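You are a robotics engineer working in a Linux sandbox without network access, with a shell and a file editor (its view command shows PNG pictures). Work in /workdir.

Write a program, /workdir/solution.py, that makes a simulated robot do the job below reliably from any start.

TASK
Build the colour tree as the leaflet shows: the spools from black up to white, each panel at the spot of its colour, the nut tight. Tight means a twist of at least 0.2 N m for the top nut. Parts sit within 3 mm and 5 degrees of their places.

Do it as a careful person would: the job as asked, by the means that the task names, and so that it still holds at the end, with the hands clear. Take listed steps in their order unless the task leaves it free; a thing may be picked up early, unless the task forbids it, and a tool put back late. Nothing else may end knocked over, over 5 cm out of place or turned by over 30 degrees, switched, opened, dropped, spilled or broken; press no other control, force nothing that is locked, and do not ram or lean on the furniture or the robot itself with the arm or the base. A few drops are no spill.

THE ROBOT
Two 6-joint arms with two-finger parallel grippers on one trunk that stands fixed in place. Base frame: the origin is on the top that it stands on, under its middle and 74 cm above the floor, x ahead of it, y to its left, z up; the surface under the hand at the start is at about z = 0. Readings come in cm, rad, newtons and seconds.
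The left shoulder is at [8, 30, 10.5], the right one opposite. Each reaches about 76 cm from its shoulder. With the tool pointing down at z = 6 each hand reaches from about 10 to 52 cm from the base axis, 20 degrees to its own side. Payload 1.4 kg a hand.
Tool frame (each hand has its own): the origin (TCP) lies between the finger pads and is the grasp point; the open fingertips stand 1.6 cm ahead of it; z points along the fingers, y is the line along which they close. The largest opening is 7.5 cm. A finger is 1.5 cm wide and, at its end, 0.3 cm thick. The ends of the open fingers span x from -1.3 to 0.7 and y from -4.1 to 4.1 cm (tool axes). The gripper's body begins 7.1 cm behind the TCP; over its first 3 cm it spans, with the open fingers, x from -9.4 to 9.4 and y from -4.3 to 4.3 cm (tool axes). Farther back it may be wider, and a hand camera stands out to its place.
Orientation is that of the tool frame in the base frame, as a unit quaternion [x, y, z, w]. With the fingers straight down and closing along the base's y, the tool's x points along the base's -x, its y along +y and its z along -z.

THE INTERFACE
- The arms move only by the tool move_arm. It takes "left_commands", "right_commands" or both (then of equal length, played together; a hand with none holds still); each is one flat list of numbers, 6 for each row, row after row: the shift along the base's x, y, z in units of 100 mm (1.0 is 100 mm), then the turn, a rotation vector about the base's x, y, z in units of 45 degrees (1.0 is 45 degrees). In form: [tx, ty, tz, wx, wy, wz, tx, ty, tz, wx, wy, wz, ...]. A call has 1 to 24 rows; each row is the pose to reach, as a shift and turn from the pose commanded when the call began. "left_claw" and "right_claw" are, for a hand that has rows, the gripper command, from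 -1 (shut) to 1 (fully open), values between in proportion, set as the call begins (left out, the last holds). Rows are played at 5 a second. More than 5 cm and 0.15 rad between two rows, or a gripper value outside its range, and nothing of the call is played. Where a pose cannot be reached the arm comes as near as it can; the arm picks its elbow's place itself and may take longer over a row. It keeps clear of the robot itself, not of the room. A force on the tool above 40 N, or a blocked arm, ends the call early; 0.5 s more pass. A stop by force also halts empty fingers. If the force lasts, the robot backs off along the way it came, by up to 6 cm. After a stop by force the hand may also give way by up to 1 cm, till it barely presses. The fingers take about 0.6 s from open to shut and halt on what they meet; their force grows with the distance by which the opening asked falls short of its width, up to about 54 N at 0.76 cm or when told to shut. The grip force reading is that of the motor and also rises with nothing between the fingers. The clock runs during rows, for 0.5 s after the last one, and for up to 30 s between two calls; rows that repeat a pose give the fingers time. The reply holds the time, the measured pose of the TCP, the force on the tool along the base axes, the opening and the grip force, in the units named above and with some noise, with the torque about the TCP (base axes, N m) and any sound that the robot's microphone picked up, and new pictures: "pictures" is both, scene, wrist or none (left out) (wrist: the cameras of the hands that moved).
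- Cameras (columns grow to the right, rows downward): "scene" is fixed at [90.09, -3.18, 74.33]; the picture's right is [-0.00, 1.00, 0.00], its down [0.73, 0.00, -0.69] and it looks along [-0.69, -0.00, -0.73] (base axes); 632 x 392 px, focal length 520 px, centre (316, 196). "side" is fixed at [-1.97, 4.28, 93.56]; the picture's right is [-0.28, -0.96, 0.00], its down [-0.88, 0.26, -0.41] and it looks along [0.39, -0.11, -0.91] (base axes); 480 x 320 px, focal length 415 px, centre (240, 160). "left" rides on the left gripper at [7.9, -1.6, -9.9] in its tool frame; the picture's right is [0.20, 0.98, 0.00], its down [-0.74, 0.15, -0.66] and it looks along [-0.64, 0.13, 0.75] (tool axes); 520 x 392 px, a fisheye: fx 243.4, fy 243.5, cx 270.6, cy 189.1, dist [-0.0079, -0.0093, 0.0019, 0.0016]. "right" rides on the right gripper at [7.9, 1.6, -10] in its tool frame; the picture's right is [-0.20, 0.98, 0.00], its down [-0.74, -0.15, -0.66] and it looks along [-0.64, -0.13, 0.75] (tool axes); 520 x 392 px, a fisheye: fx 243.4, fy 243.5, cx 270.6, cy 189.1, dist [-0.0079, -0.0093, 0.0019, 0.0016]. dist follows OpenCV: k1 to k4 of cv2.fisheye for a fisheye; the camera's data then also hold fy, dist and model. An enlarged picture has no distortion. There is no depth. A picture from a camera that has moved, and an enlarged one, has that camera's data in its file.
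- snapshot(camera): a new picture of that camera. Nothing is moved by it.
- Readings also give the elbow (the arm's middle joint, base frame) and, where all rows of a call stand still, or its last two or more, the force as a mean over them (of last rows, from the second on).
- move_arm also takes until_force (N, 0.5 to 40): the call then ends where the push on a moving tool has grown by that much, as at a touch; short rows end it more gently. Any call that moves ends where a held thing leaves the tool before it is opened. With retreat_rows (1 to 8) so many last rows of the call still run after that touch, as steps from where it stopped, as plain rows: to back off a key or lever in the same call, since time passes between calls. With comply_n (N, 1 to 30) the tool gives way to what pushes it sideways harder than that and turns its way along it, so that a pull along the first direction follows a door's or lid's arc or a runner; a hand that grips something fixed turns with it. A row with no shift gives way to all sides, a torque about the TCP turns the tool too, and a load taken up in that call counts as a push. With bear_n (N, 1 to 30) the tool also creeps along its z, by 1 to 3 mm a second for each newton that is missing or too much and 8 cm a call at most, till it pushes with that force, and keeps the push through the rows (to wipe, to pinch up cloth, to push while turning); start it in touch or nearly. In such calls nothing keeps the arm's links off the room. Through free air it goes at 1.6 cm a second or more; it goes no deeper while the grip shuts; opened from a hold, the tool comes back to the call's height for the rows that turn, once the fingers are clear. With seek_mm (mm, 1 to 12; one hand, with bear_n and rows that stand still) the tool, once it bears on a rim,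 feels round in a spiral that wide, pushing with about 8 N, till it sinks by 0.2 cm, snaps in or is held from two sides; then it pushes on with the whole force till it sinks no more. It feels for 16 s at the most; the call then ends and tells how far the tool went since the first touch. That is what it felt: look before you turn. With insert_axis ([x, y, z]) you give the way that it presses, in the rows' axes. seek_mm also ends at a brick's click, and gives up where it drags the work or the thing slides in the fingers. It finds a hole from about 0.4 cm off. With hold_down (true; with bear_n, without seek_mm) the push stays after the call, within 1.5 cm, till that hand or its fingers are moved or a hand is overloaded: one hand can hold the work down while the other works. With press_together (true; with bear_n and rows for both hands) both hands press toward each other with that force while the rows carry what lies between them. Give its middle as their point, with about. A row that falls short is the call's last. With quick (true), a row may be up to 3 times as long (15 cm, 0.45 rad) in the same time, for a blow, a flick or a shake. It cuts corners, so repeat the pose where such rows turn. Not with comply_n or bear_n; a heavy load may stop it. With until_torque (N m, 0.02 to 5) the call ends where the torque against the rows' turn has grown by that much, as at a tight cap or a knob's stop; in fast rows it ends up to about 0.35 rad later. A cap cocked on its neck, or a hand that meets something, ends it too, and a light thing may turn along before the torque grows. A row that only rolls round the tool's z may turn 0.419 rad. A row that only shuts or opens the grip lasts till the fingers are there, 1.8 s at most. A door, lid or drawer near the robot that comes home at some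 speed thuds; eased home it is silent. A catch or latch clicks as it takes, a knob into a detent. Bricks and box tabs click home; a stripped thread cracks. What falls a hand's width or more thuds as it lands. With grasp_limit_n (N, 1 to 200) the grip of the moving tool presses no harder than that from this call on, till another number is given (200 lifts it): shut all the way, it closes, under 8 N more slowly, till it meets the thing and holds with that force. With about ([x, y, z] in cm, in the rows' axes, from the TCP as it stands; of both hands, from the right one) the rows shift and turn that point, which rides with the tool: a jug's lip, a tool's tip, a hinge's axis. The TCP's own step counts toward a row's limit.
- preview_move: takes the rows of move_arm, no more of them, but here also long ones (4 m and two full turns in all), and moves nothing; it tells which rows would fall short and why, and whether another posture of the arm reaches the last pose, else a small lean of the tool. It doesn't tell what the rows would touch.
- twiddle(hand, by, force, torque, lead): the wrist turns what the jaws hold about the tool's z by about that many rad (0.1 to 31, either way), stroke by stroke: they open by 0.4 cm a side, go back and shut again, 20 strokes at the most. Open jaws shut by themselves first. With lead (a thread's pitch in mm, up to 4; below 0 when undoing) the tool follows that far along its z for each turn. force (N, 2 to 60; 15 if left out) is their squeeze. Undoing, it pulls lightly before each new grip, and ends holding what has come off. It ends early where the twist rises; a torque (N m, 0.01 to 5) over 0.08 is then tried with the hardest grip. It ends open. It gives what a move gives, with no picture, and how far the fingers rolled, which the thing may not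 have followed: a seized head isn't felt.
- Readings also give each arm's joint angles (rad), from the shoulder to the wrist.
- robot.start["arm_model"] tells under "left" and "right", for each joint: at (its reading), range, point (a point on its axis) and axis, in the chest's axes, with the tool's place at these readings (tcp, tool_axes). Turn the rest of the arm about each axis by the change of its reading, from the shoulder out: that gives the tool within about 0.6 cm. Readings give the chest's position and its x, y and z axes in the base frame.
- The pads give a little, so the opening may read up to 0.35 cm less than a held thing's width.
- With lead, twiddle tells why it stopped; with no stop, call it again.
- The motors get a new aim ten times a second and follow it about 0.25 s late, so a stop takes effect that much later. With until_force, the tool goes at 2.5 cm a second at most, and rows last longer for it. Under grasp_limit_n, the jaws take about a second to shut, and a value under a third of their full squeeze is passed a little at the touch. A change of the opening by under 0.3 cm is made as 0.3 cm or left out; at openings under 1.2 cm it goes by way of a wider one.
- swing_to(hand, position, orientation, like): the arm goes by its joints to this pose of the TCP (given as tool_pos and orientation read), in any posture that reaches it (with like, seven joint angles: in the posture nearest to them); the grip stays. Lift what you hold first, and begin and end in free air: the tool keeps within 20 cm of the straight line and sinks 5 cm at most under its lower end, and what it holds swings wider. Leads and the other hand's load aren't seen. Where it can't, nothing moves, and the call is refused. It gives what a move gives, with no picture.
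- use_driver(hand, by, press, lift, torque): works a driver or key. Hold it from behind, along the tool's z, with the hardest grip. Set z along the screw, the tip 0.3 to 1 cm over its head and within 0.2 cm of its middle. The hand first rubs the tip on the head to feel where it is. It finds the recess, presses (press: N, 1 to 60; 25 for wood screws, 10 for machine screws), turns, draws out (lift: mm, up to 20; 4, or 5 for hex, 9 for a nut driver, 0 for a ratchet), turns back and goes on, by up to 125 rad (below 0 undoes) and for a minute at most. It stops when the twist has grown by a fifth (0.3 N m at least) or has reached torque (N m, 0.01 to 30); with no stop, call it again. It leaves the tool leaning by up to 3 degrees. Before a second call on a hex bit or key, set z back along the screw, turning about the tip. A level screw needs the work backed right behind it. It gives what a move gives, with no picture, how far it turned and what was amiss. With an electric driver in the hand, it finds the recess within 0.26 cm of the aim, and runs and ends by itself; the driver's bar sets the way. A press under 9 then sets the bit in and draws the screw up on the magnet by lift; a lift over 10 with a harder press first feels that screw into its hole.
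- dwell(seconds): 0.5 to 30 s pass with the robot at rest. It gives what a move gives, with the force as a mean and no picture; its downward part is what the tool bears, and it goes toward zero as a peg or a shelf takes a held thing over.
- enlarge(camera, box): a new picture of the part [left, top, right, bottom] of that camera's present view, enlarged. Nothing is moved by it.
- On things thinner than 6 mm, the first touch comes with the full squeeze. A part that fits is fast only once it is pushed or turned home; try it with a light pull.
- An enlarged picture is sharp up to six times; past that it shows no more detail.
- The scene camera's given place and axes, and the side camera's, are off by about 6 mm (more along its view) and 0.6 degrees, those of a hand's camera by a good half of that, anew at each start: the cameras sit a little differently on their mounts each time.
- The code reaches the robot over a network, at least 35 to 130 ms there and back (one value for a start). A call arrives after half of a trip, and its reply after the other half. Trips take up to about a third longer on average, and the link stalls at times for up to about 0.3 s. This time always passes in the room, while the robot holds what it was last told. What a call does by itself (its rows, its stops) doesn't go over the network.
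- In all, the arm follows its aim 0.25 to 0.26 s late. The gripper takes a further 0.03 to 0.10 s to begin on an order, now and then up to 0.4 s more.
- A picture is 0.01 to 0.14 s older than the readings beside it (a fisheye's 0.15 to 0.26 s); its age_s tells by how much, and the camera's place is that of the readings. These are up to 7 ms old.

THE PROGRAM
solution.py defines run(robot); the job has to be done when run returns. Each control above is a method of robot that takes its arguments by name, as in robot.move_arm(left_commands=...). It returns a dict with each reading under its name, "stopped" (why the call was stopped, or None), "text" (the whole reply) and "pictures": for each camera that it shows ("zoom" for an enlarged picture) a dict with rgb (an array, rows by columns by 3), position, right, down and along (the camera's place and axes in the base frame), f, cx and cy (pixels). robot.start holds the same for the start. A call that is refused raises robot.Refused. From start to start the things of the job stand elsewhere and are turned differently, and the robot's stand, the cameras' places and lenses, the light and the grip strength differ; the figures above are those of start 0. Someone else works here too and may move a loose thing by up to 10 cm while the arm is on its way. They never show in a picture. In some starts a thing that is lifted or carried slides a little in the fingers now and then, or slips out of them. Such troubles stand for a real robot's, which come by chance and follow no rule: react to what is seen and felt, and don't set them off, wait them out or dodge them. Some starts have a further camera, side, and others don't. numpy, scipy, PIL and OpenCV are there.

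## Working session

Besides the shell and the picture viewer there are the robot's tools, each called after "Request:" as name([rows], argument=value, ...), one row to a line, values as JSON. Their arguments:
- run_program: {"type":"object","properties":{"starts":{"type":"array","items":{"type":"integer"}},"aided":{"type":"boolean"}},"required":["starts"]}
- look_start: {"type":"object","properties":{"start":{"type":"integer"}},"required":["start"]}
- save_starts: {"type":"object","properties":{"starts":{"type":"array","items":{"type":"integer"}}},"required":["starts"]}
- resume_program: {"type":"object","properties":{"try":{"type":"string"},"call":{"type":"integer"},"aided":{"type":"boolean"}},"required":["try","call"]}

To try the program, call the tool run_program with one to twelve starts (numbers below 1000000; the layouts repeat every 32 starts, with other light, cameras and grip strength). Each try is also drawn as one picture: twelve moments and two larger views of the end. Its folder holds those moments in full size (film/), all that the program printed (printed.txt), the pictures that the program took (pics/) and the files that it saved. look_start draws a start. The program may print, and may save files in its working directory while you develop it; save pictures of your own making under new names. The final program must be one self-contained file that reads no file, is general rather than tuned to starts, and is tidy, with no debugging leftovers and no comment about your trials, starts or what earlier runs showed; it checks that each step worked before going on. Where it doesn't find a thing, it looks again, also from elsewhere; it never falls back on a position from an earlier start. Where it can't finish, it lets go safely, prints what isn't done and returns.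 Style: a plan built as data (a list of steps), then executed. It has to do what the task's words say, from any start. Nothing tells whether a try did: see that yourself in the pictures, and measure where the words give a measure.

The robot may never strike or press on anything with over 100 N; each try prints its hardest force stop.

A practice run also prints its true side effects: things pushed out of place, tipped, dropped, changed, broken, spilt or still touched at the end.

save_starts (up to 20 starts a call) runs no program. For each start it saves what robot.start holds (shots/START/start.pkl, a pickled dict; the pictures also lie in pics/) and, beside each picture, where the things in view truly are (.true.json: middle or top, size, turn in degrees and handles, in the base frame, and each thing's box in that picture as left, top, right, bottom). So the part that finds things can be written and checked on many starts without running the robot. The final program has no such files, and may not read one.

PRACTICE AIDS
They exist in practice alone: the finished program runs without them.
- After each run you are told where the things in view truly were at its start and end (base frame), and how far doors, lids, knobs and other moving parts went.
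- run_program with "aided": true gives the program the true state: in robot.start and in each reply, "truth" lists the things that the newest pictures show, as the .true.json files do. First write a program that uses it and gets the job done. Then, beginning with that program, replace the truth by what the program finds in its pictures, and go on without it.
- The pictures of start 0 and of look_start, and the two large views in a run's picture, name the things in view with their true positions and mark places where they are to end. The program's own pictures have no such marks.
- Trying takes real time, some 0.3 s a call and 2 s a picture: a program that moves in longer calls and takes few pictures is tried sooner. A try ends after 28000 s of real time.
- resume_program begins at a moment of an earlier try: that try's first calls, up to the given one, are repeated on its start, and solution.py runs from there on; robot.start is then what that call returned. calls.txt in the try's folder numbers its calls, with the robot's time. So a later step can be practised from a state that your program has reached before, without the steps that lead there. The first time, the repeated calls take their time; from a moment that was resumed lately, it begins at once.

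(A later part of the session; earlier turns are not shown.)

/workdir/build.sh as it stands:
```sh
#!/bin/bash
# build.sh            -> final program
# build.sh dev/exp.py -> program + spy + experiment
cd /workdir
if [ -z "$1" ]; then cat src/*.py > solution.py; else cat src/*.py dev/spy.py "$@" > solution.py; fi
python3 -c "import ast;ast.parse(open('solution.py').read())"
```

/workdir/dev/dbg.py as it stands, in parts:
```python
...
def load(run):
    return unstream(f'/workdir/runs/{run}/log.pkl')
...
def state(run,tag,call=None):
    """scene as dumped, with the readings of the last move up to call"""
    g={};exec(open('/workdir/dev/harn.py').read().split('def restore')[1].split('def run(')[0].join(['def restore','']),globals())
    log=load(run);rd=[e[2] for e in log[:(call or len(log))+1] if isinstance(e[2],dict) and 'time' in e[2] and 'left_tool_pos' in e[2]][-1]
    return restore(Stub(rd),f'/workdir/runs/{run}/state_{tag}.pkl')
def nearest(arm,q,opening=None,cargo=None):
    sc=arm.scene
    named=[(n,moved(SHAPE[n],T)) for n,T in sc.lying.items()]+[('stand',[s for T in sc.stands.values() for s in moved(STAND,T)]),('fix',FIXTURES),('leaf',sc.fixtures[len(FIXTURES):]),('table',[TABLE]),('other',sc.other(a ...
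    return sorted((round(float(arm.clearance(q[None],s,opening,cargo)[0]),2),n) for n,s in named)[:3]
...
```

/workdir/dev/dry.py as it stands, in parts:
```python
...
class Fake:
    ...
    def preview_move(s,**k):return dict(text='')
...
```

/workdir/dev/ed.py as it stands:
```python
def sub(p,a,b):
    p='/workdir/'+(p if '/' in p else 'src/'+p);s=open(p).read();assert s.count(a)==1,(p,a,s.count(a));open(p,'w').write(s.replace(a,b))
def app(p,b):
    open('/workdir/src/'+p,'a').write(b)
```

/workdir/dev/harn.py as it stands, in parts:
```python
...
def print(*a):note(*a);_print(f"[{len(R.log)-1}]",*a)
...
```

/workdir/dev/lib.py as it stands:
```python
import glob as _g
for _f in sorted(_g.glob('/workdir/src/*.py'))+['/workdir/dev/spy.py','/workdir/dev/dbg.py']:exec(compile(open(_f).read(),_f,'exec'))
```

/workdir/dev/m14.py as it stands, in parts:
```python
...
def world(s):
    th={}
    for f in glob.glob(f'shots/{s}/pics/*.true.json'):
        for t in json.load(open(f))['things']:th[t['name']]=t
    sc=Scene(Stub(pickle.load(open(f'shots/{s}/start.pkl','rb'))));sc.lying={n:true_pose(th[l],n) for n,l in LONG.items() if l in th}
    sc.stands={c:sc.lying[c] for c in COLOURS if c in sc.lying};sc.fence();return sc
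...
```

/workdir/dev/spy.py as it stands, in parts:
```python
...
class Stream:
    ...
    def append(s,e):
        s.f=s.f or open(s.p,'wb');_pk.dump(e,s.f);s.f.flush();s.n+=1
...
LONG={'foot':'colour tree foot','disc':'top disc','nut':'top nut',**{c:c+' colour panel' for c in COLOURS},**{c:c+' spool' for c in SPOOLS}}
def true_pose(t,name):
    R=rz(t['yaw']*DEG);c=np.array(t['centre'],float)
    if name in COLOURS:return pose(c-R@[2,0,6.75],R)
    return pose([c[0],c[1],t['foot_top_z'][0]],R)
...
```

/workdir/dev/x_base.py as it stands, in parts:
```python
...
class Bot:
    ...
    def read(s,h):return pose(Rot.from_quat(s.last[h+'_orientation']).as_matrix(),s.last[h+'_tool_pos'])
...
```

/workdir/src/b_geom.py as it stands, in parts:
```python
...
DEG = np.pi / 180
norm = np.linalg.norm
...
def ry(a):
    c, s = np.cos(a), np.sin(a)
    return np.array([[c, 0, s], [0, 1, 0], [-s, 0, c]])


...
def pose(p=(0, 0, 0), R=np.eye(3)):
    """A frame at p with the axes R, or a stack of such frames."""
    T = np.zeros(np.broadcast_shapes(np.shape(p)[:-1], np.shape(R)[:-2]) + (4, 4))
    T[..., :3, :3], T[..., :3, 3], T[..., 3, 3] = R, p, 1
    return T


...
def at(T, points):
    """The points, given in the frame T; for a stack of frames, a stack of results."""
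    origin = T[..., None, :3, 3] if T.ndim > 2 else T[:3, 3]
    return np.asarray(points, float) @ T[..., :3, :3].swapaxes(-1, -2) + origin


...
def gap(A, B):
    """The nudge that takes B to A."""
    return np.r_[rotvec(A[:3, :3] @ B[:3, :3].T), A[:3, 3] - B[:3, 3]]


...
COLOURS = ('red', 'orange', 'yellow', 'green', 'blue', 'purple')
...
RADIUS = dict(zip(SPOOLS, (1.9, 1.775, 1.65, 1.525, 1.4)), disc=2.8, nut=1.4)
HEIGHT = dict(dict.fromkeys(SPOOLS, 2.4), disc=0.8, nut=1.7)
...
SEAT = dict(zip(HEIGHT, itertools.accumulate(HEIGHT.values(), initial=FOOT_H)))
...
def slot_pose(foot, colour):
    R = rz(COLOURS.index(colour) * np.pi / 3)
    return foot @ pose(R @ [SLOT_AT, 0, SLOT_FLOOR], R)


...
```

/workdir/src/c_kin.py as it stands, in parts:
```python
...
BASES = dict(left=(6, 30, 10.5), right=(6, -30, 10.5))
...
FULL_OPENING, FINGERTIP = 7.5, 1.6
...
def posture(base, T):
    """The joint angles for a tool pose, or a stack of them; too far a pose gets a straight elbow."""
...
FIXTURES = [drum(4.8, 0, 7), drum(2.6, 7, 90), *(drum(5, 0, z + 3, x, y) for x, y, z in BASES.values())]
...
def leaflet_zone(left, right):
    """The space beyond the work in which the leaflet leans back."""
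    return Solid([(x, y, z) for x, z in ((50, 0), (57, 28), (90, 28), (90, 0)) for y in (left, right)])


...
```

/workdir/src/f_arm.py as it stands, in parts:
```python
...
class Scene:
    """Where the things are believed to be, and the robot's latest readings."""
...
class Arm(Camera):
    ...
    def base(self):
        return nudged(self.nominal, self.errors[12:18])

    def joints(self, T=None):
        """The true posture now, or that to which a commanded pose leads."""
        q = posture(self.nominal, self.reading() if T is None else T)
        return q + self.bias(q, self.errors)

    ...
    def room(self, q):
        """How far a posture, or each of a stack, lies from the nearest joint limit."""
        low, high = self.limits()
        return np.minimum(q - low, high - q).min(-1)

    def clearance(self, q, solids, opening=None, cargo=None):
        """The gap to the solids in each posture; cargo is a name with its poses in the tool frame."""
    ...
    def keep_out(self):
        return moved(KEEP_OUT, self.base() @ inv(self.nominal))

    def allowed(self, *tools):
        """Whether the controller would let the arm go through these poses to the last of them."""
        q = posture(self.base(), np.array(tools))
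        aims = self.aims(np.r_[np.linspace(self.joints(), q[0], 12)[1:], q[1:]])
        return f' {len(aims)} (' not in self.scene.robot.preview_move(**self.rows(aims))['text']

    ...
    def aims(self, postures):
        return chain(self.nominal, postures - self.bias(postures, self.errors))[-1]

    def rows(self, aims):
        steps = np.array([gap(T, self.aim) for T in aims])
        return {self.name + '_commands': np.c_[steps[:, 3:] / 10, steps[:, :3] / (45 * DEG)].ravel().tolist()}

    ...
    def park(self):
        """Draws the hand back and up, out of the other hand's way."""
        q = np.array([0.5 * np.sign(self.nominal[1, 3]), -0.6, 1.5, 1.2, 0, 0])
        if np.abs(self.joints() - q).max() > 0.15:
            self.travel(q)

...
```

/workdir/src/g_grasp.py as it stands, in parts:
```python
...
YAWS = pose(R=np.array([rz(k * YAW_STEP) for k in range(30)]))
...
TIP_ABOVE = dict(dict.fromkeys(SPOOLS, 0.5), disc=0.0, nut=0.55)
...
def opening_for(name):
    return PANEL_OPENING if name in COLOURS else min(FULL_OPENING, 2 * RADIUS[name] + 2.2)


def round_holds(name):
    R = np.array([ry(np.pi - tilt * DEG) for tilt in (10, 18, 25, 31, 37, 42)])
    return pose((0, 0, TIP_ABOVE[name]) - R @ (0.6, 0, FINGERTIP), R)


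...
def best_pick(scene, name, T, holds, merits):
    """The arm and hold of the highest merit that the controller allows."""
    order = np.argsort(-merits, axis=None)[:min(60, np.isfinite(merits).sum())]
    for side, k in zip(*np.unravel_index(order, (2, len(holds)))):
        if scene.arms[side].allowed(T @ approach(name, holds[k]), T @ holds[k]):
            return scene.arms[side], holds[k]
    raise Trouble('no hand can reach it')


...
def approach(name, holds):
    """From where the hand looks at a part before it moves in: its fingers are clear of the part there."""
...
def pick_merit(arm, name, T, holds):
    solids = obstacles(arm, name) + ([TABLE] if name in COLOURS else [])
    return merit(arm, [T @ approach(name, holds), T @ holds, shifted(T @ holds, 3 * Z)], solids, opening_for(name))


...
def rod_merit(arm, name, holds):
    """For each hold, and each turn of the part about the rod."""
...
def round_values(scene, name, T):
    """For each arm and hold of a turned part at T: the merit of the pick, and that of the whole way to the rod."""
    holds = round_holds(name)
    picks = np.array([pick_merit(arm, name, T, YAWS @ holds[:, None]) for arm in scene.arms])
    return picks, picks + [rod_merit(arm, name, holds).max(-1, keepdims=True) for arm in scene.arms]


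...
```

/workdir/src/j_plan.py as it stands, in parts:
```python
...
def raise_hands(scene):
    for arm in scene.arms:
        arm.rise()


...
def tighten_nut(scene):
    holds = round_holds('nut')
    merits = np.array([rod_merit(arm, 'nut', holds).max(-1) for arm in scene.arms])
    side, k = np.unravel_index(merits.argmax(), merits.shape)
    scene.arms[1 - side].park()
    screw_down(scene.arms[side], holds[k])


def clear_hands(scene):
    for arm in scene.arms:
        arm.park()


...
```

```bash
cd /workdir && export OMP_NUM_THREADS=1 OPENBLAS_NUM_THREADS=1 && ls runs/032_start35/ | tr '\n' ' '; cat > /tmp/t.py <<'E'
exec(open('dev/lib.py').read())
L=load('032_start35')
for i,(n,k,r) in enumerate(L):
    if n=='preview_move' and 310<i<400:print(i,list(k),r['text'][:300])
sc=state('032_start35',6,318)
p,t=round_values(sc,'white',sc.lying['white']);print(sc.lying['white'][:3,3],[a.errors[12:18] for a in sc.arms],np.isfinite(p).sum((1,2)),p.max((1,2)))
for a in sc.arms:
    H=sc.lying['white']@YAWS@round_holds('white')[:,None];q=posture(a.base(),H);r=a.room(q);print(a.name,r.max(1))
    for i,j in zip(*np.where(r>-.02)):
        qa=posture(a.base(),sc.lying['white']@approach('white',(YAWS@round_holds('white')[:,None])[i,j]))
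        print(i,j*12,q[i,j],round(r[i,j],2),round(a.room(qa),2),nearest(a,q[i,j],5)[:2],a.clearance(q[i,j][None],a.keep_out(),5))
E
python3 /tmp/t.py | cut -c1-220 | head -50
```

```text
calls.txt film film.png fits.pkl log.pkl notes.txt pics printed.txt solution.py state_2.pkl state_3.pkl state_4.pkl state_5.pkl state_6.pkl 318 ['right_commands'] right hand would fall short: row 12 (row 12: the arm would meet the robot's body; short by 1.6 cm and 0.0 rad; no clear posture reaches the last pose from here)
[13.82 26.42 -0.  ] [array([-0.  , -0.01,  0.01,  1.32,  0.21, -0.17]), array([ 0.  , -0.02,  0.  ,  0.73,  0.62, -0.19])] [0 1] [-inf 0.16]
left [-0.05 -0.02  0.03 -0.02 -0.01 -0.12]
1 72 [-0.64 -0.77  2.69  1.34 -0.29 -1.9 ] -0.02 -0.07 [(-2.33, 'fix'), (0.54, 'table')] [-4.68]
1 228 [-0.42 -0.77  2.69  1.34  0.3   1.9 ] -0.02 -0.07 [(-2.58, 'fix'), (0.54, 'table')] [-4.79]
2 60 [-0.92 -0.71  2.68  1.36 -0.39 -2.  ] 0.02 -0.12 [(-2.27, 'fix'), (0.55, 'table')] [-4.7]
2 240 [-0.14 -0.71  2.68  1.36  0.4   2.  ] 0.03 -0.11 [(-2.18, 'fix'), (0.55, 'table')] [-4.4]
4 24 [-1.54 -0.76  2.74  1.43 -0.58 -2.03] -0.02 -0.25 [(-4.01, 'fix'), (0.55, 'table')] [-6.47]
4 276 [ 0.48 -0.76  2.74  1.44  0.58  2.03] -0.01 -0.24 [(-3.41, 'fix'), (0.55, 'table')] [-5.86]
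right [-0.31 -0.31  0.13  0.48  0.62  0.66]
2 60 [1.46 1.1  0.58 1.07 0.16 0.39] 0.03 -0.31 [(-2.27, 'fix'), (0.55, 'table')] [-3.74]
2 72 [1.45 1.06 0.66 1.   0.07 0.19] 0.11 -0.13 [(-2.19, 'fix'), (0.55, 'table')] [-3.57]
2 84 [ 1.44  1.05  0.68  0.98 -0.03 -0.02] 0.13 -0.08 [(-2.59, 'fix'), (0.55, 'table')] [-3.97]
2 96 [ 1.42  1.07  0.65  1.01 -0.12 -0.22] 0.1 -0.16 [(-3.09, 'fix'), (0.55, 'table')] [-4.51]
2 108 [ 1.41  1.11  0.55  1.09 -0.21 -0.42] 0.0 -0.31 [(-3.56, 'fix'), (0.55, 'table')] [-4.96]
3 36 [1.51 1.08 0.63 1.07 0.39 0.81] 0.08 -0.31 [(-3.29, 'fix'), (0.18, 'other')] [-4.77]
3 48 [1.49 0.97 0.84 0.89 0.31 0.59] 0.29 0.15 [(-2.49, 'fix'), (0.55, 'table')] [-4.27]
3 60 [1.48 0.92 0.95 0.78 0.2  0.39] 0.4 0.32 [(-2.21, 'fix'), (0.55, 'table')] [-3.68]
3 72 [1.46 0.89 1.01 0.72 0.09 0.18] 0.46 0.39 [(-2.32, 'fix'), (0.55, 'table')] [-3.7]
3 84 [ 1.43  0.88  1.03  0.7  -0.03 -0.01] 0.48 0.42 [(-2.54, 'fix'), (0.55, 'table')] [-3.74]
3 96 [ 1.41  0.89  1.    0.72 -0.15 -0.21] 0.45 0.38 [(-2.82, 'fix'), (0.55, 'table')] [-4.21]
3 108 [ 1.39  0.93  0.94  0.8  -0.26 -0.42] 0.39 0.29 [(-2.85, 'fix'), (0.55, 'table')] [-4.31]
3 120 [ 1.38  0.99  0.81  0.92 -0.36 -0.63] 0.26 0.11 [(-2.51, 'fix'), (0.55, 'table')] [-3.95]
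3 132 [ 1.36  1.11  0.57  1.12 -0.44 -0.85] 0.02 -0.31 [(-1.61, 'fix'), (0.55, 'table')] [-3.38]
4 24 [1.55 1.12 0.56 1.16 0.56 1.05] 0.01 -0.31 [(-4.01, 'fix'), (-2.33, 'other')] [-5.5]
4 36 [1.54 0.95 0.9  0.87 0.48 0.81] 0.35 0.22 [(-3.31, 'fix'), (-1.69, 'other')] [-5.07]
4 48 [1.52 0.86 1.08 0.68 0.37 0.59] 0.48 0.46 [(-2.63, 'fix'), (-0.59, 'other')] [-4.12]
4 60 [1.49 0.81 1.19 0.56 0.25 0.38] 0.51 0.49 [(-2.28, 'fix'), (0.55, 'table')] [-3.73]
4 72 [1.46 0.78 1.25 0.49 0.11 0.18] 0.54 0.53 [(-2.21, 'fix'), (0.55, 'table')] [-3.5]
4 84 [ 1.43  0.77  1.27  0.47 -0.03 -0.01] 0.57 0.57 [(-2.3, 'fix'), (0.55, 'table')] [-3.65]
4 96 [ 1.4   0.78  1.25  0.49 -0.17 -0.2 ] 0.6 0.61 [(-2.34, 'fix'), (0.55, 'table')] [-3.8]
4 108 [ 1.38  0.82  1.18  0.57 -0.31 -0.4 ] 0.62 0.58 [(-2.04, 'fix'), (0.55, 'table')] [-3.5]
4 120 [ 1.35  0.88  1.05  0.7  -0.43 -0.62] 0.5 0.43 [(-1.42, 'fix'), (0.55, 'table')] [-3.02]
4 132 [ 1.34  0.98  0.86  0.91 -0.53 -0.85] 0.31 0.15 [(-0.56, 'fix'), (0.55, 'table')] [-2.39]
5 24 [1.58 1.04 0.76 1.01 0.64 1.05] 0.21 -0.03 [(-4.28, 'fix'), (-3.63, 'other')] [-5.87]
5 36 [1.56 0.88 1.06 0.72 0.55 0.8 ] 0.44 0.41 [(-3.26, 'fix'), (-2.92, 'other')] [-5.13]
5 48 [1.53 0.79 1.24 0.52 0.43 0.57] 0.47 0.44 [(-2.55, 'fix'), (-1.5, 'other')] [-4.22]
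5 60 [1.5  0.74 1.35 0.38 0.29 0.37] 0.5 0.48 [(-2.22, 'fix'), (0.22, 'other')] [-3.67]
5 72 [1.47 0.71 1.42 0.31 0.13 0.18] 0.53 0.52 [(-2.2, 'fix'), (0.55, 'table')] [-3.31]
5 84 [ 1.43  0.7   1.43  0.28 -0.03 -0.01] 0.57 0.57 [(-2.1, 'fix'), (0.55, 'table')] [-3.5]
5 96 [ 1.4   0.71  1.41  0.31 -0.19 -0.19] 0.6 0.62 [(-1.78, 'fix'), (0.55, 'table')] [-3.24]
5 108 [ 1.36  0.75  1.34  0.4  -0.35 -0.39] 0.64 0.66 [(-1.33, 'fix'), (0.55, 'table')] [-2.82]
5 120 [ 1.33  0.81  1.21  0.54 -0.49 -0.6 ] 0.66 0.62 [(-0.54, 'fix'), (0.55, 'table')] [-2.24]
5 132 [ 1.31  0.91  1.02  0.76 -0.61 -0.84] 0.47 0.37 [(0.31, 'fix'), (0.55, 'table')] [-1.52]
5 144 [ 1.3   1.09  0.67  1.09 -0.69 -1.1 ] 0.12 -0.31 [(0.55, 'table'), (1.0, 'white')] [-0.65]
```

```bash
cd /workdir && export OMP_NUM_THREADS=1 OPENBLAS_NUM_THREADS=1 && cat > dev/mv.py <<'E'
# true moves of things that no hand was near; true final errors
exec(open('/workdir/dev/lib.py').read())
def scan_run(run):
    last={};out=[];rd=None
    with open(f'/workdir/runs/{run}/log.pkl','rb') as f:
      i=-1
      while 1:
        try:n,k,r=pickle.load(f);i+=1
        except Exception:break
        if not isinstance(r,dict):continue
        if 'left_tool_pos' in r:rd=r
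        if n=='move_arm' and 'sound' in r.get('text',''):out.append(f"  [{i}] "+[l for l in r['text'].split('\n') if 'sound' in l][0][:90])
        if r.get('stopped') and 'torque' not in r['stopped']:out.append(f"  [{i}] {r['stopped'][:90]}")
        for t in r.get('truth') or []:
            nm=t['name'];c=np.array(t['centre'])
            if nm=='slotted stand':nm+=str(int(c[1]>last.get(LONG['foot'],[0,[0,0]])[1][1]))
            elif nm not in LONG.values():continue
            if nm in last:
                j,c0,t0=last[nm];d=min(norm(np.array(rd[s+'_tool_pos'])-c) for s in BASES);d0=t0['d']
                held=[s for s in BASES if norm(np.array(rd[s+'_tool_pos'])-c)<11 and rd[s+'_gripper_force']>5]
                if (norm(c-c0)>.6 or abs(t['tilt']-t0['tilt'])>8) and not held and not (t0['held'] and norm(c[:2]-c0[:2])<1 and abs(t['tilt']-t0['tilt'])<8):out.append(f"  [{j}-{i}] {nm} {c0}->{c} yaw {t0['yaw']}->{t['yaw']} tilt {t['tilt']} hand {d0:.0f}->{d:.0f}"+' was held'*bool(t0['held']))
            else:d=min(norm(np.array(rd[s+'_tool_pos'])-c) for s in BASES);held=[]
            last[nm]=i,c,dict(t,d=d,held=held)
    F=last[LONG['foot']][2];F=true_pose(F,'foot');o=[]
    for n in (*COLOURS,*RADIUS):
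        if LONG[n] in last:
            _,c,t=last[LONG[n]];want=at(slot_pose(F,n),(2,0,6.75)) if n in COLOURS else at(F,(0,0,SEAT[n]+HEIGHT[n]/2))
            if norm(c-want)>.2 or t['tilt']>1:o.append(f"{n} {norm(c-want):.2f}/{t['tilt']}")
    print(run,'off:',o);print('\n'.join(out[:14]))
for p in sys.argv[1:]:
    for d in sorted(glob.glob(f'/workdir/runs/{p}*')):scan_run(d.split('/')[-1])
E
python3 dev/mv.py 032; grep -h -A1 -B3 'Trouble' runs/032_start46/notes.txt | cut -c1-140; grep -h confirm runs/032_start46/notes.txt | sed 's/confirm.*\/[0-9]* //'; grep -h ' w ' runs/032*/notes.txt | awk '{print substr($3,1,3)}' | sort | uniq -c | tr '\n' ' '
```

```text
032_start33 off: ['orange 0.40/3']

032_start35 off: ['red 15.33/2', 'orange 27.51/2', 'yellow 29.93/2', 'green 20.90/2', 'blue 22.67/2', 'purple 39.12/2', 'white 31.16/0', 'disc 51.09/0', 'nut 30.40/0']

032_start46 off: []
  [172-173] dark grey spool [14.4 18.7  1.2]->[ 7.9 13.1  1.2] yaw -168.0->-169.0 tilt 0 hand 30->12
[138]  confirm 0.84/773 0.73/380 0.91/844 0.70/297 [ 0.03  0.04 -0.01] [-0.1  0.1  0. ]
[138] > put the dark grey spool on the rod
[175] locate failed dark grey 0.12/190
[175] Trouble with "put the dark grey spool on the rod": the dark grey part is not where it was
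[175] regain
[138]  [ 0.03  0.04 -0.01] [-0.1  0.1  0. ]
[318]  [-0.    0.04 -0.02] [ 0.4  0.4 -0. ]
[392]  [-0.03 -0.02 -0.04] [ 0.1 -0.   0. ]
[461]  [-0.01  0.   -0.03] [ 0.2  0.  -0. ]
[518]  [-0.03  0.02 -0.04] [ 0.2 -0.2  0. ]
[660]  [-0.03  0.04 -0.  ] [0.  0.1 0. ]
[822]  [-0.05  0.01  0.  ] [-0.1  0.  -0. ]
[934]  [ 0.05 -0.03 -0.01] [ 0.  -0.3  0.2]
[1064]  [-0.02  0.02  0.01] [ 0.3 -0.2 -0. ]
[1174]  [-0.04  0.01  0.02] [ 0.  -0.2 -0.2]
[1297]  [-0.03 -0.02  0.  ] [-0.1 -0.   0.3]
[1355]  [-0.04  0.01 -0.01] [-0.1 -0.2  0. ]
      3 0.0       1 0.1       1 0.2       3 0.3      15 0.4      59 0.5      68 0.6      13 0.7 
```

```bash
cd /workdir && export OMP_NUM_THREADS=1 OPENBLAS_NUM_THREADS=1 && cat > /tmp/t.py <<'E'
exec(open('dev/lib.py').read())
import re
for run,rs in (('032_start33',((1144,1186),(1192,1237))),('032_start46',((138,175),))):
  L=load(run)
  for a,b in rs:
    c=collections.Counter()
    for i,(n,k,r) in enumerate(L):
        if n=='preview_move' and a<i<b:c[re.sub(r'[0-9.]+ (cm|rad)','',r['text'])[:330]]+=1
    for t,n in c.most_common(3):print(run,a,n,t)
sc=state('032_start33',14,1144);p,t=round_values(sc,'nut',sc.lying['nut']);print(p.max(2),t.max(2))
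for a in sc.arms:print(rod_merit(a,'nut',round_holds('nut')).max(-1),a.joints())
E
python3 /tmp/t.py
```

```text
032_start33 1144 22 left hand would fall short: row 7, 8, 9, 10, 11, 12 (row 7: the arm would meet the other arm; short by  and ; another posture of the arm reaches the last pose)
032_start33 1144 6 left hand would fall short: row 6, 7, 8, 9, 10, 11, 12 (row 6: the arm would meet the other arm; short by  and ; another posture of the arm reaches the last pose)
032_start33 1144 2 left hand would fall short: row 8, 9, 10, 11, 12 (row 8: the arm would meet the other arm; short by  and ; no clear posture reaches the last pose from here; it does with the tool turned by [0.157, -0.209, 0.0] rad about the base axes)
032_start33 1192 10 left hand would fall short: row 9, 10, 11, 12 (row 9: the arm would meet the other arm; short by  and ; no clear posture reaches the last pose from here)
032_start33 1192 2 left hand would fall short: row 9, 10, 11, 12 (row 9: the arm would meet the other arm; short by  and ; no clear posture reaches the last pose from here; it does with the tool turned by [-0.401, 0.349, 0.0] rad about the base axes)
032_start33 1192 2 left hand would fall short: row 9, 10, 11, 12 (row 9: the arm would meet the other arm; short by  and ; no clear posture reaches the last pose from here; it does with the tool turned by [-0.227, -0.14, 0.0] rad about the base axes)
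032_start46 138 14 right hand would fall short: row 7, 8, 9, 10, 11, 12 (row 7: the arm would meet the other arm; short by  and ; no clear posture reaches the last pose from here)
032_start46 138 10 right hand would fall short: row 8, 9, 10, 11, 12 (row 8: the arm would meet the other arm; short by  and ; another posture of the arm reaches the last pose)
032_start46 138 4 right hand would fall short: row 8, 9, 10, 11, 12 (row 8: the arm would meet the other arm; short by  and ; no clear posture reaches the last pose from here)
[[-inf 1.25 1.41 1.47 1.49 1.49]
 [1.45 1.43 1.42 1.41 1.4  1.38]] [[-inf -inf 1.95 2.68 2.75 2.78]
 [-inf -inf -inf -inf -inf -inf]]
[-inf -inf 0.54 1.21 1.26 1.29] [ 0.51 -0.6   1.5   1.21  0.02 -0.  ]
[-inf -inf -inf -inf -inf -inf] [1.01 0.44 1.12 0.94 0.37 0.48]
```

```bash
cd /workdir && export OMP_NUM_THREADS=1 OPENBLAS_NUM_THREADS=1 && python3 - <<'E'
exec(open('dev/ed.py').read())
sub('g_grasp.py',"""    R = np.array([ry(np.pi - tilt * DEG) for tilt in (10, 18, 25, 31, 37, 42)])
    return pose((0, 0, TIP_ABOVE[name]) - R @ (0.6, 0, FINGERTIP), R)
""","""    \"\"\"Holds with the fingertips' lowest corner just over the table, leaning more or less.\"\"\"
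    holds = []
    for tilt in (10, 18, 25, 31, 37, 42, 0, -12, -24, -35):
        R = ry(np.pi - tilt * DEG)
        holds.append(pose(TIP_ABOVE[name] * Z - R @ (np.interp(tilt, (-12, 10), (-0.7, 0.6)), 0, FINGERTIP), R))
    return np.array(holds)
""")
sub('g_grasp.py',"""        if scene.arms[side].allowed(""","""        scene.arms[1 - side].park()
        if scene.arms[side].allowed(""")
E
cat > dev/m25.py <<'E'
__name__='x'
exec(open('dev/m14.py').read())
sc=world(0);sc.lying={'foot':pose((200,0,0))};sc.stands={};sc.fixtures=FIXTURES+[leaflet_zone(33,-33)]
name=sys.argv[1];H=YAWS@round_holds(name)[:,None]
for x in range(0,58,2):
    row=''
    for y in range(0,68,2):
        T=pose((x,y,0));best='#' if clearance(at(T,[Z]),RADIUS[name],FIXTURES)<0 else 'X'
        res=[]
        for a in sc.arms:
            m=pick_merit(a,name,T,H);off=np.minimum(*[a.clearance(posture(a.base(),T@h),a.keep_out(),opening_for(name)) for h in (H,approach(name,H))]);ok=np.isfinite(m)&(off>0)
            res.append((ok[:6].any(),ok[6:].any()))
        row+='.' if res[0][0] or res[1][0] else 'n' if res[0][1] or res[1][1] else best
    print('%2d'%x,row,flush=True)
E
python3 dev/m25.py white
```

```text
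 0 ####XXnn.nXXXX###XXXnn............
 2 ###XXXn..nXXX#####XXnn............
 4 ###XX....nXX#######Xnn............
 6 #XXn......nX#######Xnn............
 8 n..........X#######Xnn............
10 ...........nX#####Xnn.............
12 ............XX###Xnnn.............
14 .............nnnnnnn..............
16 ..............nnnn................
18 ..................................
20 ..................................
22 ..................................
24 ..................................
26 ..................................
28 ..................................
30 ..................................
32 ..................................
34 ..................................
36 ..................................
38 ..................................
40 ..................................
42 ..................................
44 ..................................
46 ..................................
48 ..................................
50 XXXXXXXXXXXXXXXX..................
52 XXXXXXXXXXXXXXXXXX................
54 XXXXXXXXXXXXXXXXXX................
56 XXXXXXXXXXXXXXXXXXn...............
```

```bash
cd /workdir && export OMP_NUM_THREADS=1 OPENBLAS_NUM_THREADS=1 && cat > dev/e15.py <<'E'
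def main(r):
    sc=Scene(r);raise_hands(sc);clear_hands(sc)
    st=_pk.load(open('/workdir/runs/032_start35/state_6.pkl','rb'))
    for a in sc.arms:a.errors=st['cams'][a.name]['errors']
    T=st['sc']['lying']['white'];a=sc.arms[0];out=[]
    import re
    for tilt in (-12,-24,-35,-42,-50):
        Rr=ry(np.pi-tilt*DEG);h=pose(.5*Z-Rr@(-.7,0,FINGERTIP),Rr);o=[]
        for k,Yw in enumerate(YAWS):
            G=T@Yw@h;q=posture(a.base(),G)
            if a.room(q)<-.05:continue
            qq=posture(a.base(),np.array([T@approach('white',Yw@h),G]));aims=a.aims(np.r_[np.linspace(a.joints(),qq[0],12)[1:],qq[1:]])
            t=r.preview_move(**a.rows(aims))['text'];m=re.search(r'row (\d+): (.*?); short by (\S+)',t)
            o.append(f"{k*12}:r{a.room(q):.2f}/f{a.clearance(q[None],FIXTURES,5)[0]:.1f}/k{a.clearance(q[None],a.keep_out(),5)[0]:.1f}/"+(f"{m[1]}{m[2][-5:]}{m[3]}" if m else 'OK'))
        print(tilt,' '.join(o))
E
./build.sh dev/harn.py dev/e15.py
```

```text
(no output)
```

Request:
run_program(starts=[35], aided=true)

```text
start 35: the program ran to its end; ended at 18 s after 116 calls; force stops 0; side effects: none; picture: runs/033_start35/film.png
truly, at the start (base frame, cm): colour tree foot middle [32.0, 4.5, 8.2], turned -79.0 degrees; black spool middle [23.1, -10.9, 1.2], turned -129.0 degrees; dark grey spool middle [24.8, 20.4, 1.2], turned 25.0 degrees; middle grey spool middle [25.9, -27.7, 1.2], turned 81.0 degrees; light grey spool middle [15.2, -3.0, 1.2], turned 35.0 degrees; white spool middle [13.5, 26.4, 1.2], turned 159.0 degrees; red colour panel middle [38.9, -15.5, 7.4], turned 26.0 degrees; orange colour panel middle [43.7, 29.4, 7.4], turned -45.0 degrees; yellow colour panel middle [41.6, -21.1, 7.4], turned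 26.0 degrees; green colour panel middle [36.2, -9.9, 7.4], turned 26.0 degrees; blue colour panel middle [39.4, 25.0, 7.4], turned -45.0 degrees; purple colour panel middle [48.1, 33.9, 7.4], turned -45.0 degrees; top disc middle [49.3, 50.3, 0.4], turned -11.0 degrees; top nut middle [13.9, -14.5, 0.9], turned -47.0 degrees; slotted stand middle [42.7, 30.2, 1.1], turned -45.0 degrees; slotted stand middle [37.9, -16.3, 1.1], turned 26.0 degrees
truly, at the end (base frame, cm): colour tree foot middle [32.0, 4.5, 8.2], turned -79.0 degrees; black spool middle [23.1, -10.9, 1.2], turned -129.0 degrees; dark grey spool middle [24.8, 20.4, 1.2], turned 25.0 degrees; middle grey spool middle [25.9, -27.7, 1.2], turned 81.0 degrees; light grey spool middle [15.2, -3.0, 1.2], turned 35.0 degrees; white spool middle [13.5, 26.4, 1.2], turned 159.0 degrees; red colour panel middle [38.9, -15.5, 7.4], turned 26.0 degrees; orange colour panel middle [43.7, 29.4, 7.4], turned -45.0 degrees; yellow colour panel middle [41.6, -21.1, 7.4], turned 26.0 degrees; green colour panel middle [36.2, -9.9, 7.4], turned 26.0 degrees; blue colour panel middle [39.4, 25.0, 7.4], turned -45.0 degrees; purple colour panel middle [48.1, 33.9, 7.4], turned -45.0 degrees; top disc middle [49.3, 50.3, 0.4], turned -11.0 degrees; top nut middle [13.9, -14.5, 0.9], turned -47.0 degrees; slotted stand middle [42.7, 30.2, 1.1], turned -45.0 degrees; slotted stand middle [37.9, -16.3, 1.1], turned 26.0 degrees
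/f-5.5/k-8.4/8 body2.2 204:r0.02/f-4.4/k-7.1/9 body1.4 216:r0.06/f-3.3/k-6.0/10 body2.4 228:r0.10/f-2.5/k-5.2/10 body1.5 240:r0.15/f-1.5/k-4.2/10 body0.7 252:r0.19/f-0.6/k-3.3/11 body1.9 264:r0.22/f0.3/k-2.3/11 body1.1 276:r0.26/f-0.2/k-1.8/12 body5.9 288:r0.29/f-0.3/k-1.6/11 body0.5 300:r0.31/f-0.3/k-1.3/11 body0.4 312:r0.32/f-0.3/k-0.8/11 body0.7 324:r0.33/f-0.3/k-0.7/11 body0.3 336:r0.33/f-0.3/k-0.7/12 body4.4 348:r0.32/f-0.3/k-0.7/12 body2.9
[70] -35 0:r0.31/f1.9/k-0.6/OK 12:r0.33/f1.4/k-1.0/OK 24:r0.34/f1.0/k-1.5/OK 36:r0.29/f0.7/k-1.8/11 body0.4 48:r0.25/f0.5/k-1.9/11 body1.5 60:r0.20/f0.1/k-2.4/11 body2.8 72:r0.14/f-1.1/k-3.6/10 body1.5 84:r0.09/f-2.2/k-4.6/10 body2.8 96:r0.03/f-3.4/k-5.8/9 body1.5 108:r-0.01/f-4.4/k-6.9/9 body3.0 216:r0.07/f-3.3/k-6.0/10 body1.8 228:r0.14/f-2.1/k-4.8/10 body0.8 240:r0.20/f-1.0/k-3.7/11 body1.9 252:r0.25/f0.1/k-2.6/11 body2.0 264:r0.30/f0.3/k-1.9/11 body1.9 276:r0.34/f0.2/k-1.8/11 body1.3 288:r0.33/f0.2/k-1.5/11 body0.7 300:r0.31/f0.4/k-1.1/12 body5.8 312:r0.31/f0.7/k-0.7/12 body5.2 324:r0.30/f1.1/k-0.4/12 body2.5 336:r0.30/f1.4/k-0.4/12 body1.6 348:r0.31/f1.8/k-0.4/OK
[93] -42 0:r0.27/f2.0/k-0.4/OK 12:r0.29/f1.5/k-0.9/OK 24:r0.31/f1.1/k-1.4/OK 36:r0.33/f0.8/k-1.7/OK 48:r0.29/f0.5/k-1.9/11 body0.8 60:r0.24/f0.4/k-2.0/11 body2.1 72:r0.18/f-0.8/k-3.2/10 body0.7 84:r0.12/f-2.0/k-4.4/10 body2.1 96:r0.06/f-3.1/k-5.7/9 body0.7 108:r0.00/f-4.5/k-7.0/9 body2.2 120:r-0.04/f-5.6/k-7.7/9 body3.4 216:r0.00/f-3.0/k-6.0/10 body2.2 228:r0.18/f-1.9/k-4.6/10 body2.2 240:r0.24/f-0.7/k-3.5/10 body1.8 252:r0.29/f0.3/k-2.2/10 body0.9 264:r0.33/f0.6/k-1.9/11 body2.3 276:r0.31/f0.8/k-1.7/11 body1.5 288:r0.29/f1.1/k-1.4/11 body0.9 300:r0.27/f1.5/k-1.0/12 body5.7 312:r0.26/f2.0/k-0.5/12 body4.5 324:r0.26/f2.6/k-0.0/12 body0.4 336:r0.26/f3.1/k0.6/OK 348:r0.26/f2.6/k0.1/OK
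[116] -50 0:r0.22/f2.2/k-0.3/OK 12:r0.24/f1.7/k-0.8/OK 24:r0.26/f1.2/k-1.3/OK 36:r0.29/f0.9/k-1.6/OK 48:r0.32/f0.6/k-1.9/12 body4.7 60:r0.29/f0.6/k-1.9/11 body1.2 72:r0.22/f-0.4/k-2.9/11 body2.6 84:r0.16/f-1.7/k-4.3/10 body1.2 96:r0.10/f-3.0/k-5.5/9 body0.9 108:r0.04/f-4.3/k-7.0/8 body0.5 120:r-0.01/f-5.8/k-8.2/8 body0.9 216:r-0.04/f-2.9/k-5.7/9 body2.4 228:r0.15/f-1.5/k-4.6/9 body1.2 240:r0.29/f-0.7/k-4.2/10 body2.4 252:r0.32/f0.6/k-1.9/10 body1.3 264:r0.29/f0.7/k-1.9/10 body0.4 276:r0.26/f0.9/k-1.6/11 body1.7 288:r0.24/f1.2/k-1.3/11 body0.9 300:r0.22/f1.7/k-0.9/11 body0.3 312:r0.21/f2.2/k-0.4/12 body3.8 324:r0.20/f2.7/k0.1/OK 336:r0.20/f3.3/k0.7/OK 348:r0.21/f2.7/k0.2/OK
```

```bash
cd /workdir && export OMP_NUM_THREADS=1 OPENBLAS_NUM_THREADS=1 && cat > /tmp/t.py <<'E'
exec(open('dev/lib.py').read())
for run in ('032_start33','032_start46'):
  L=load(run)
  for i,(n,k,r) in enumerate(L):
    for s in BASES:
      if n=='move_arm' and abs(k.get(s+'_claw',9)-(2*1.8/7.5-1))<1e-6:
        j=max(j for j in range(i-1) if L[j][0]=='move_arm');P=[pose(L[m][2][s+'_tool_pos'],Rotation.from_quat(L[m][2][s+'_orientation']).as_matrix()) for m in (j,i-1,i)]
        print(i,s[0],'push',np.round(k[s+'_commands'][2],1),np.round(L[i-1][1][s+'_commands'][-4]*10,2),gap(P[1],P[0])[3:]@P[1][:3,:3]*[0,1,0]+[0,0,gap(P[1],P[0])[5]],'F',np.array(L[i-1][2][s+'_contact_force']),'Fy %.1f'%(np.array(L[i-1][2][s+'_contact_force'])@P[1][:3,1]),'open',gap(P[2],P[1])[3:]@P[1][:3,:3],r[s+'_gripper_width'],'h',P[1][2,3].round(1))
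E
python3 /tmp/t.py
```

```text
468 r push 0.0 -1.03 [ 0.    0.02 -0.93] F [2.9 4.1 3.6] Fy 2.5 open [ 0.02 -0.03  0.04] 1.82 h 14.1
595 l push 0.0 -0.97 [ 0.    0.03 -0.85] F [ 1.9 -1.3  4.9] Fy 0.1 open [-0.01 -0.01  0.  ] 1.82 h 13.8
745 r push 0.0 -1.1 [ 0.    0.06 -0.98] F [-0.9 -0.9  3.6] Fy 0.8 open [-0.03  0.04 -0.02] 1.84 h 9.6
862 r push 0.0 -1.14 [ 0.    0.07 -1.03] F [-3.9 -3.2  5. ] Fy -1.5 open [-0.06  0.02 -0.04] 1.84 h 9.6
983 l push 0.0 -1.06 [ 0.    0.07 -0.92] F [-2.   2.6  9.6] Fy 0.9 open [-0.04 -0.01 -0.04] 1.84 h 9.3
1069 l push 0.0 -1.09 [ 0.   -0.06 -0.91] F [-0.9  1.   2.2] Fy 1.1 open [-0.18  0.02  0.23] 1.84 h 8.1
645 r push 0.0 -1.06 [ 0.    0.05 -0.89] F [3.2 2.1 3.4] Fy -3.6 open [ 0.01 -0.01 -0.01] 1.8 h 14.8
808 l push 0.0 -0.98 [ 0.    0.11 -0.86] F [ 2.1 -2.4  4.3] Fy -3.5 open [ 0.05 -0.16  0.07] 1.83 h 11.6
922 r push 0.0 -1.06 [ 0.   -0.05 -0.9 ] F [3.  3.7 2.9] Fy 4.7 open [-0.05  0.12 -0.05] 1.83 h 12.1
1052 l push 0.0 -1.04 [ 0.   -0.06 -0.97] F [ 2.5 -1.3  4. ] Fy 2.3 open [-0.   -0.    0.01] 1.8 h 15.0
1162 r push 0.0 -1.09 [ 0.   -0.06 -0.92] F [-4.8 -4.2  7.8] Fy -0.7 open [0.08 0.06 0.08] 1.83 h 9.7
1285 l push 0.0 -1.09 [ 0.   -0.01 -0.88] F [-2.1  1.   4.9] Fy -0.3 open [0.08 0.06 0.05] 1.83 h 9.6
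```

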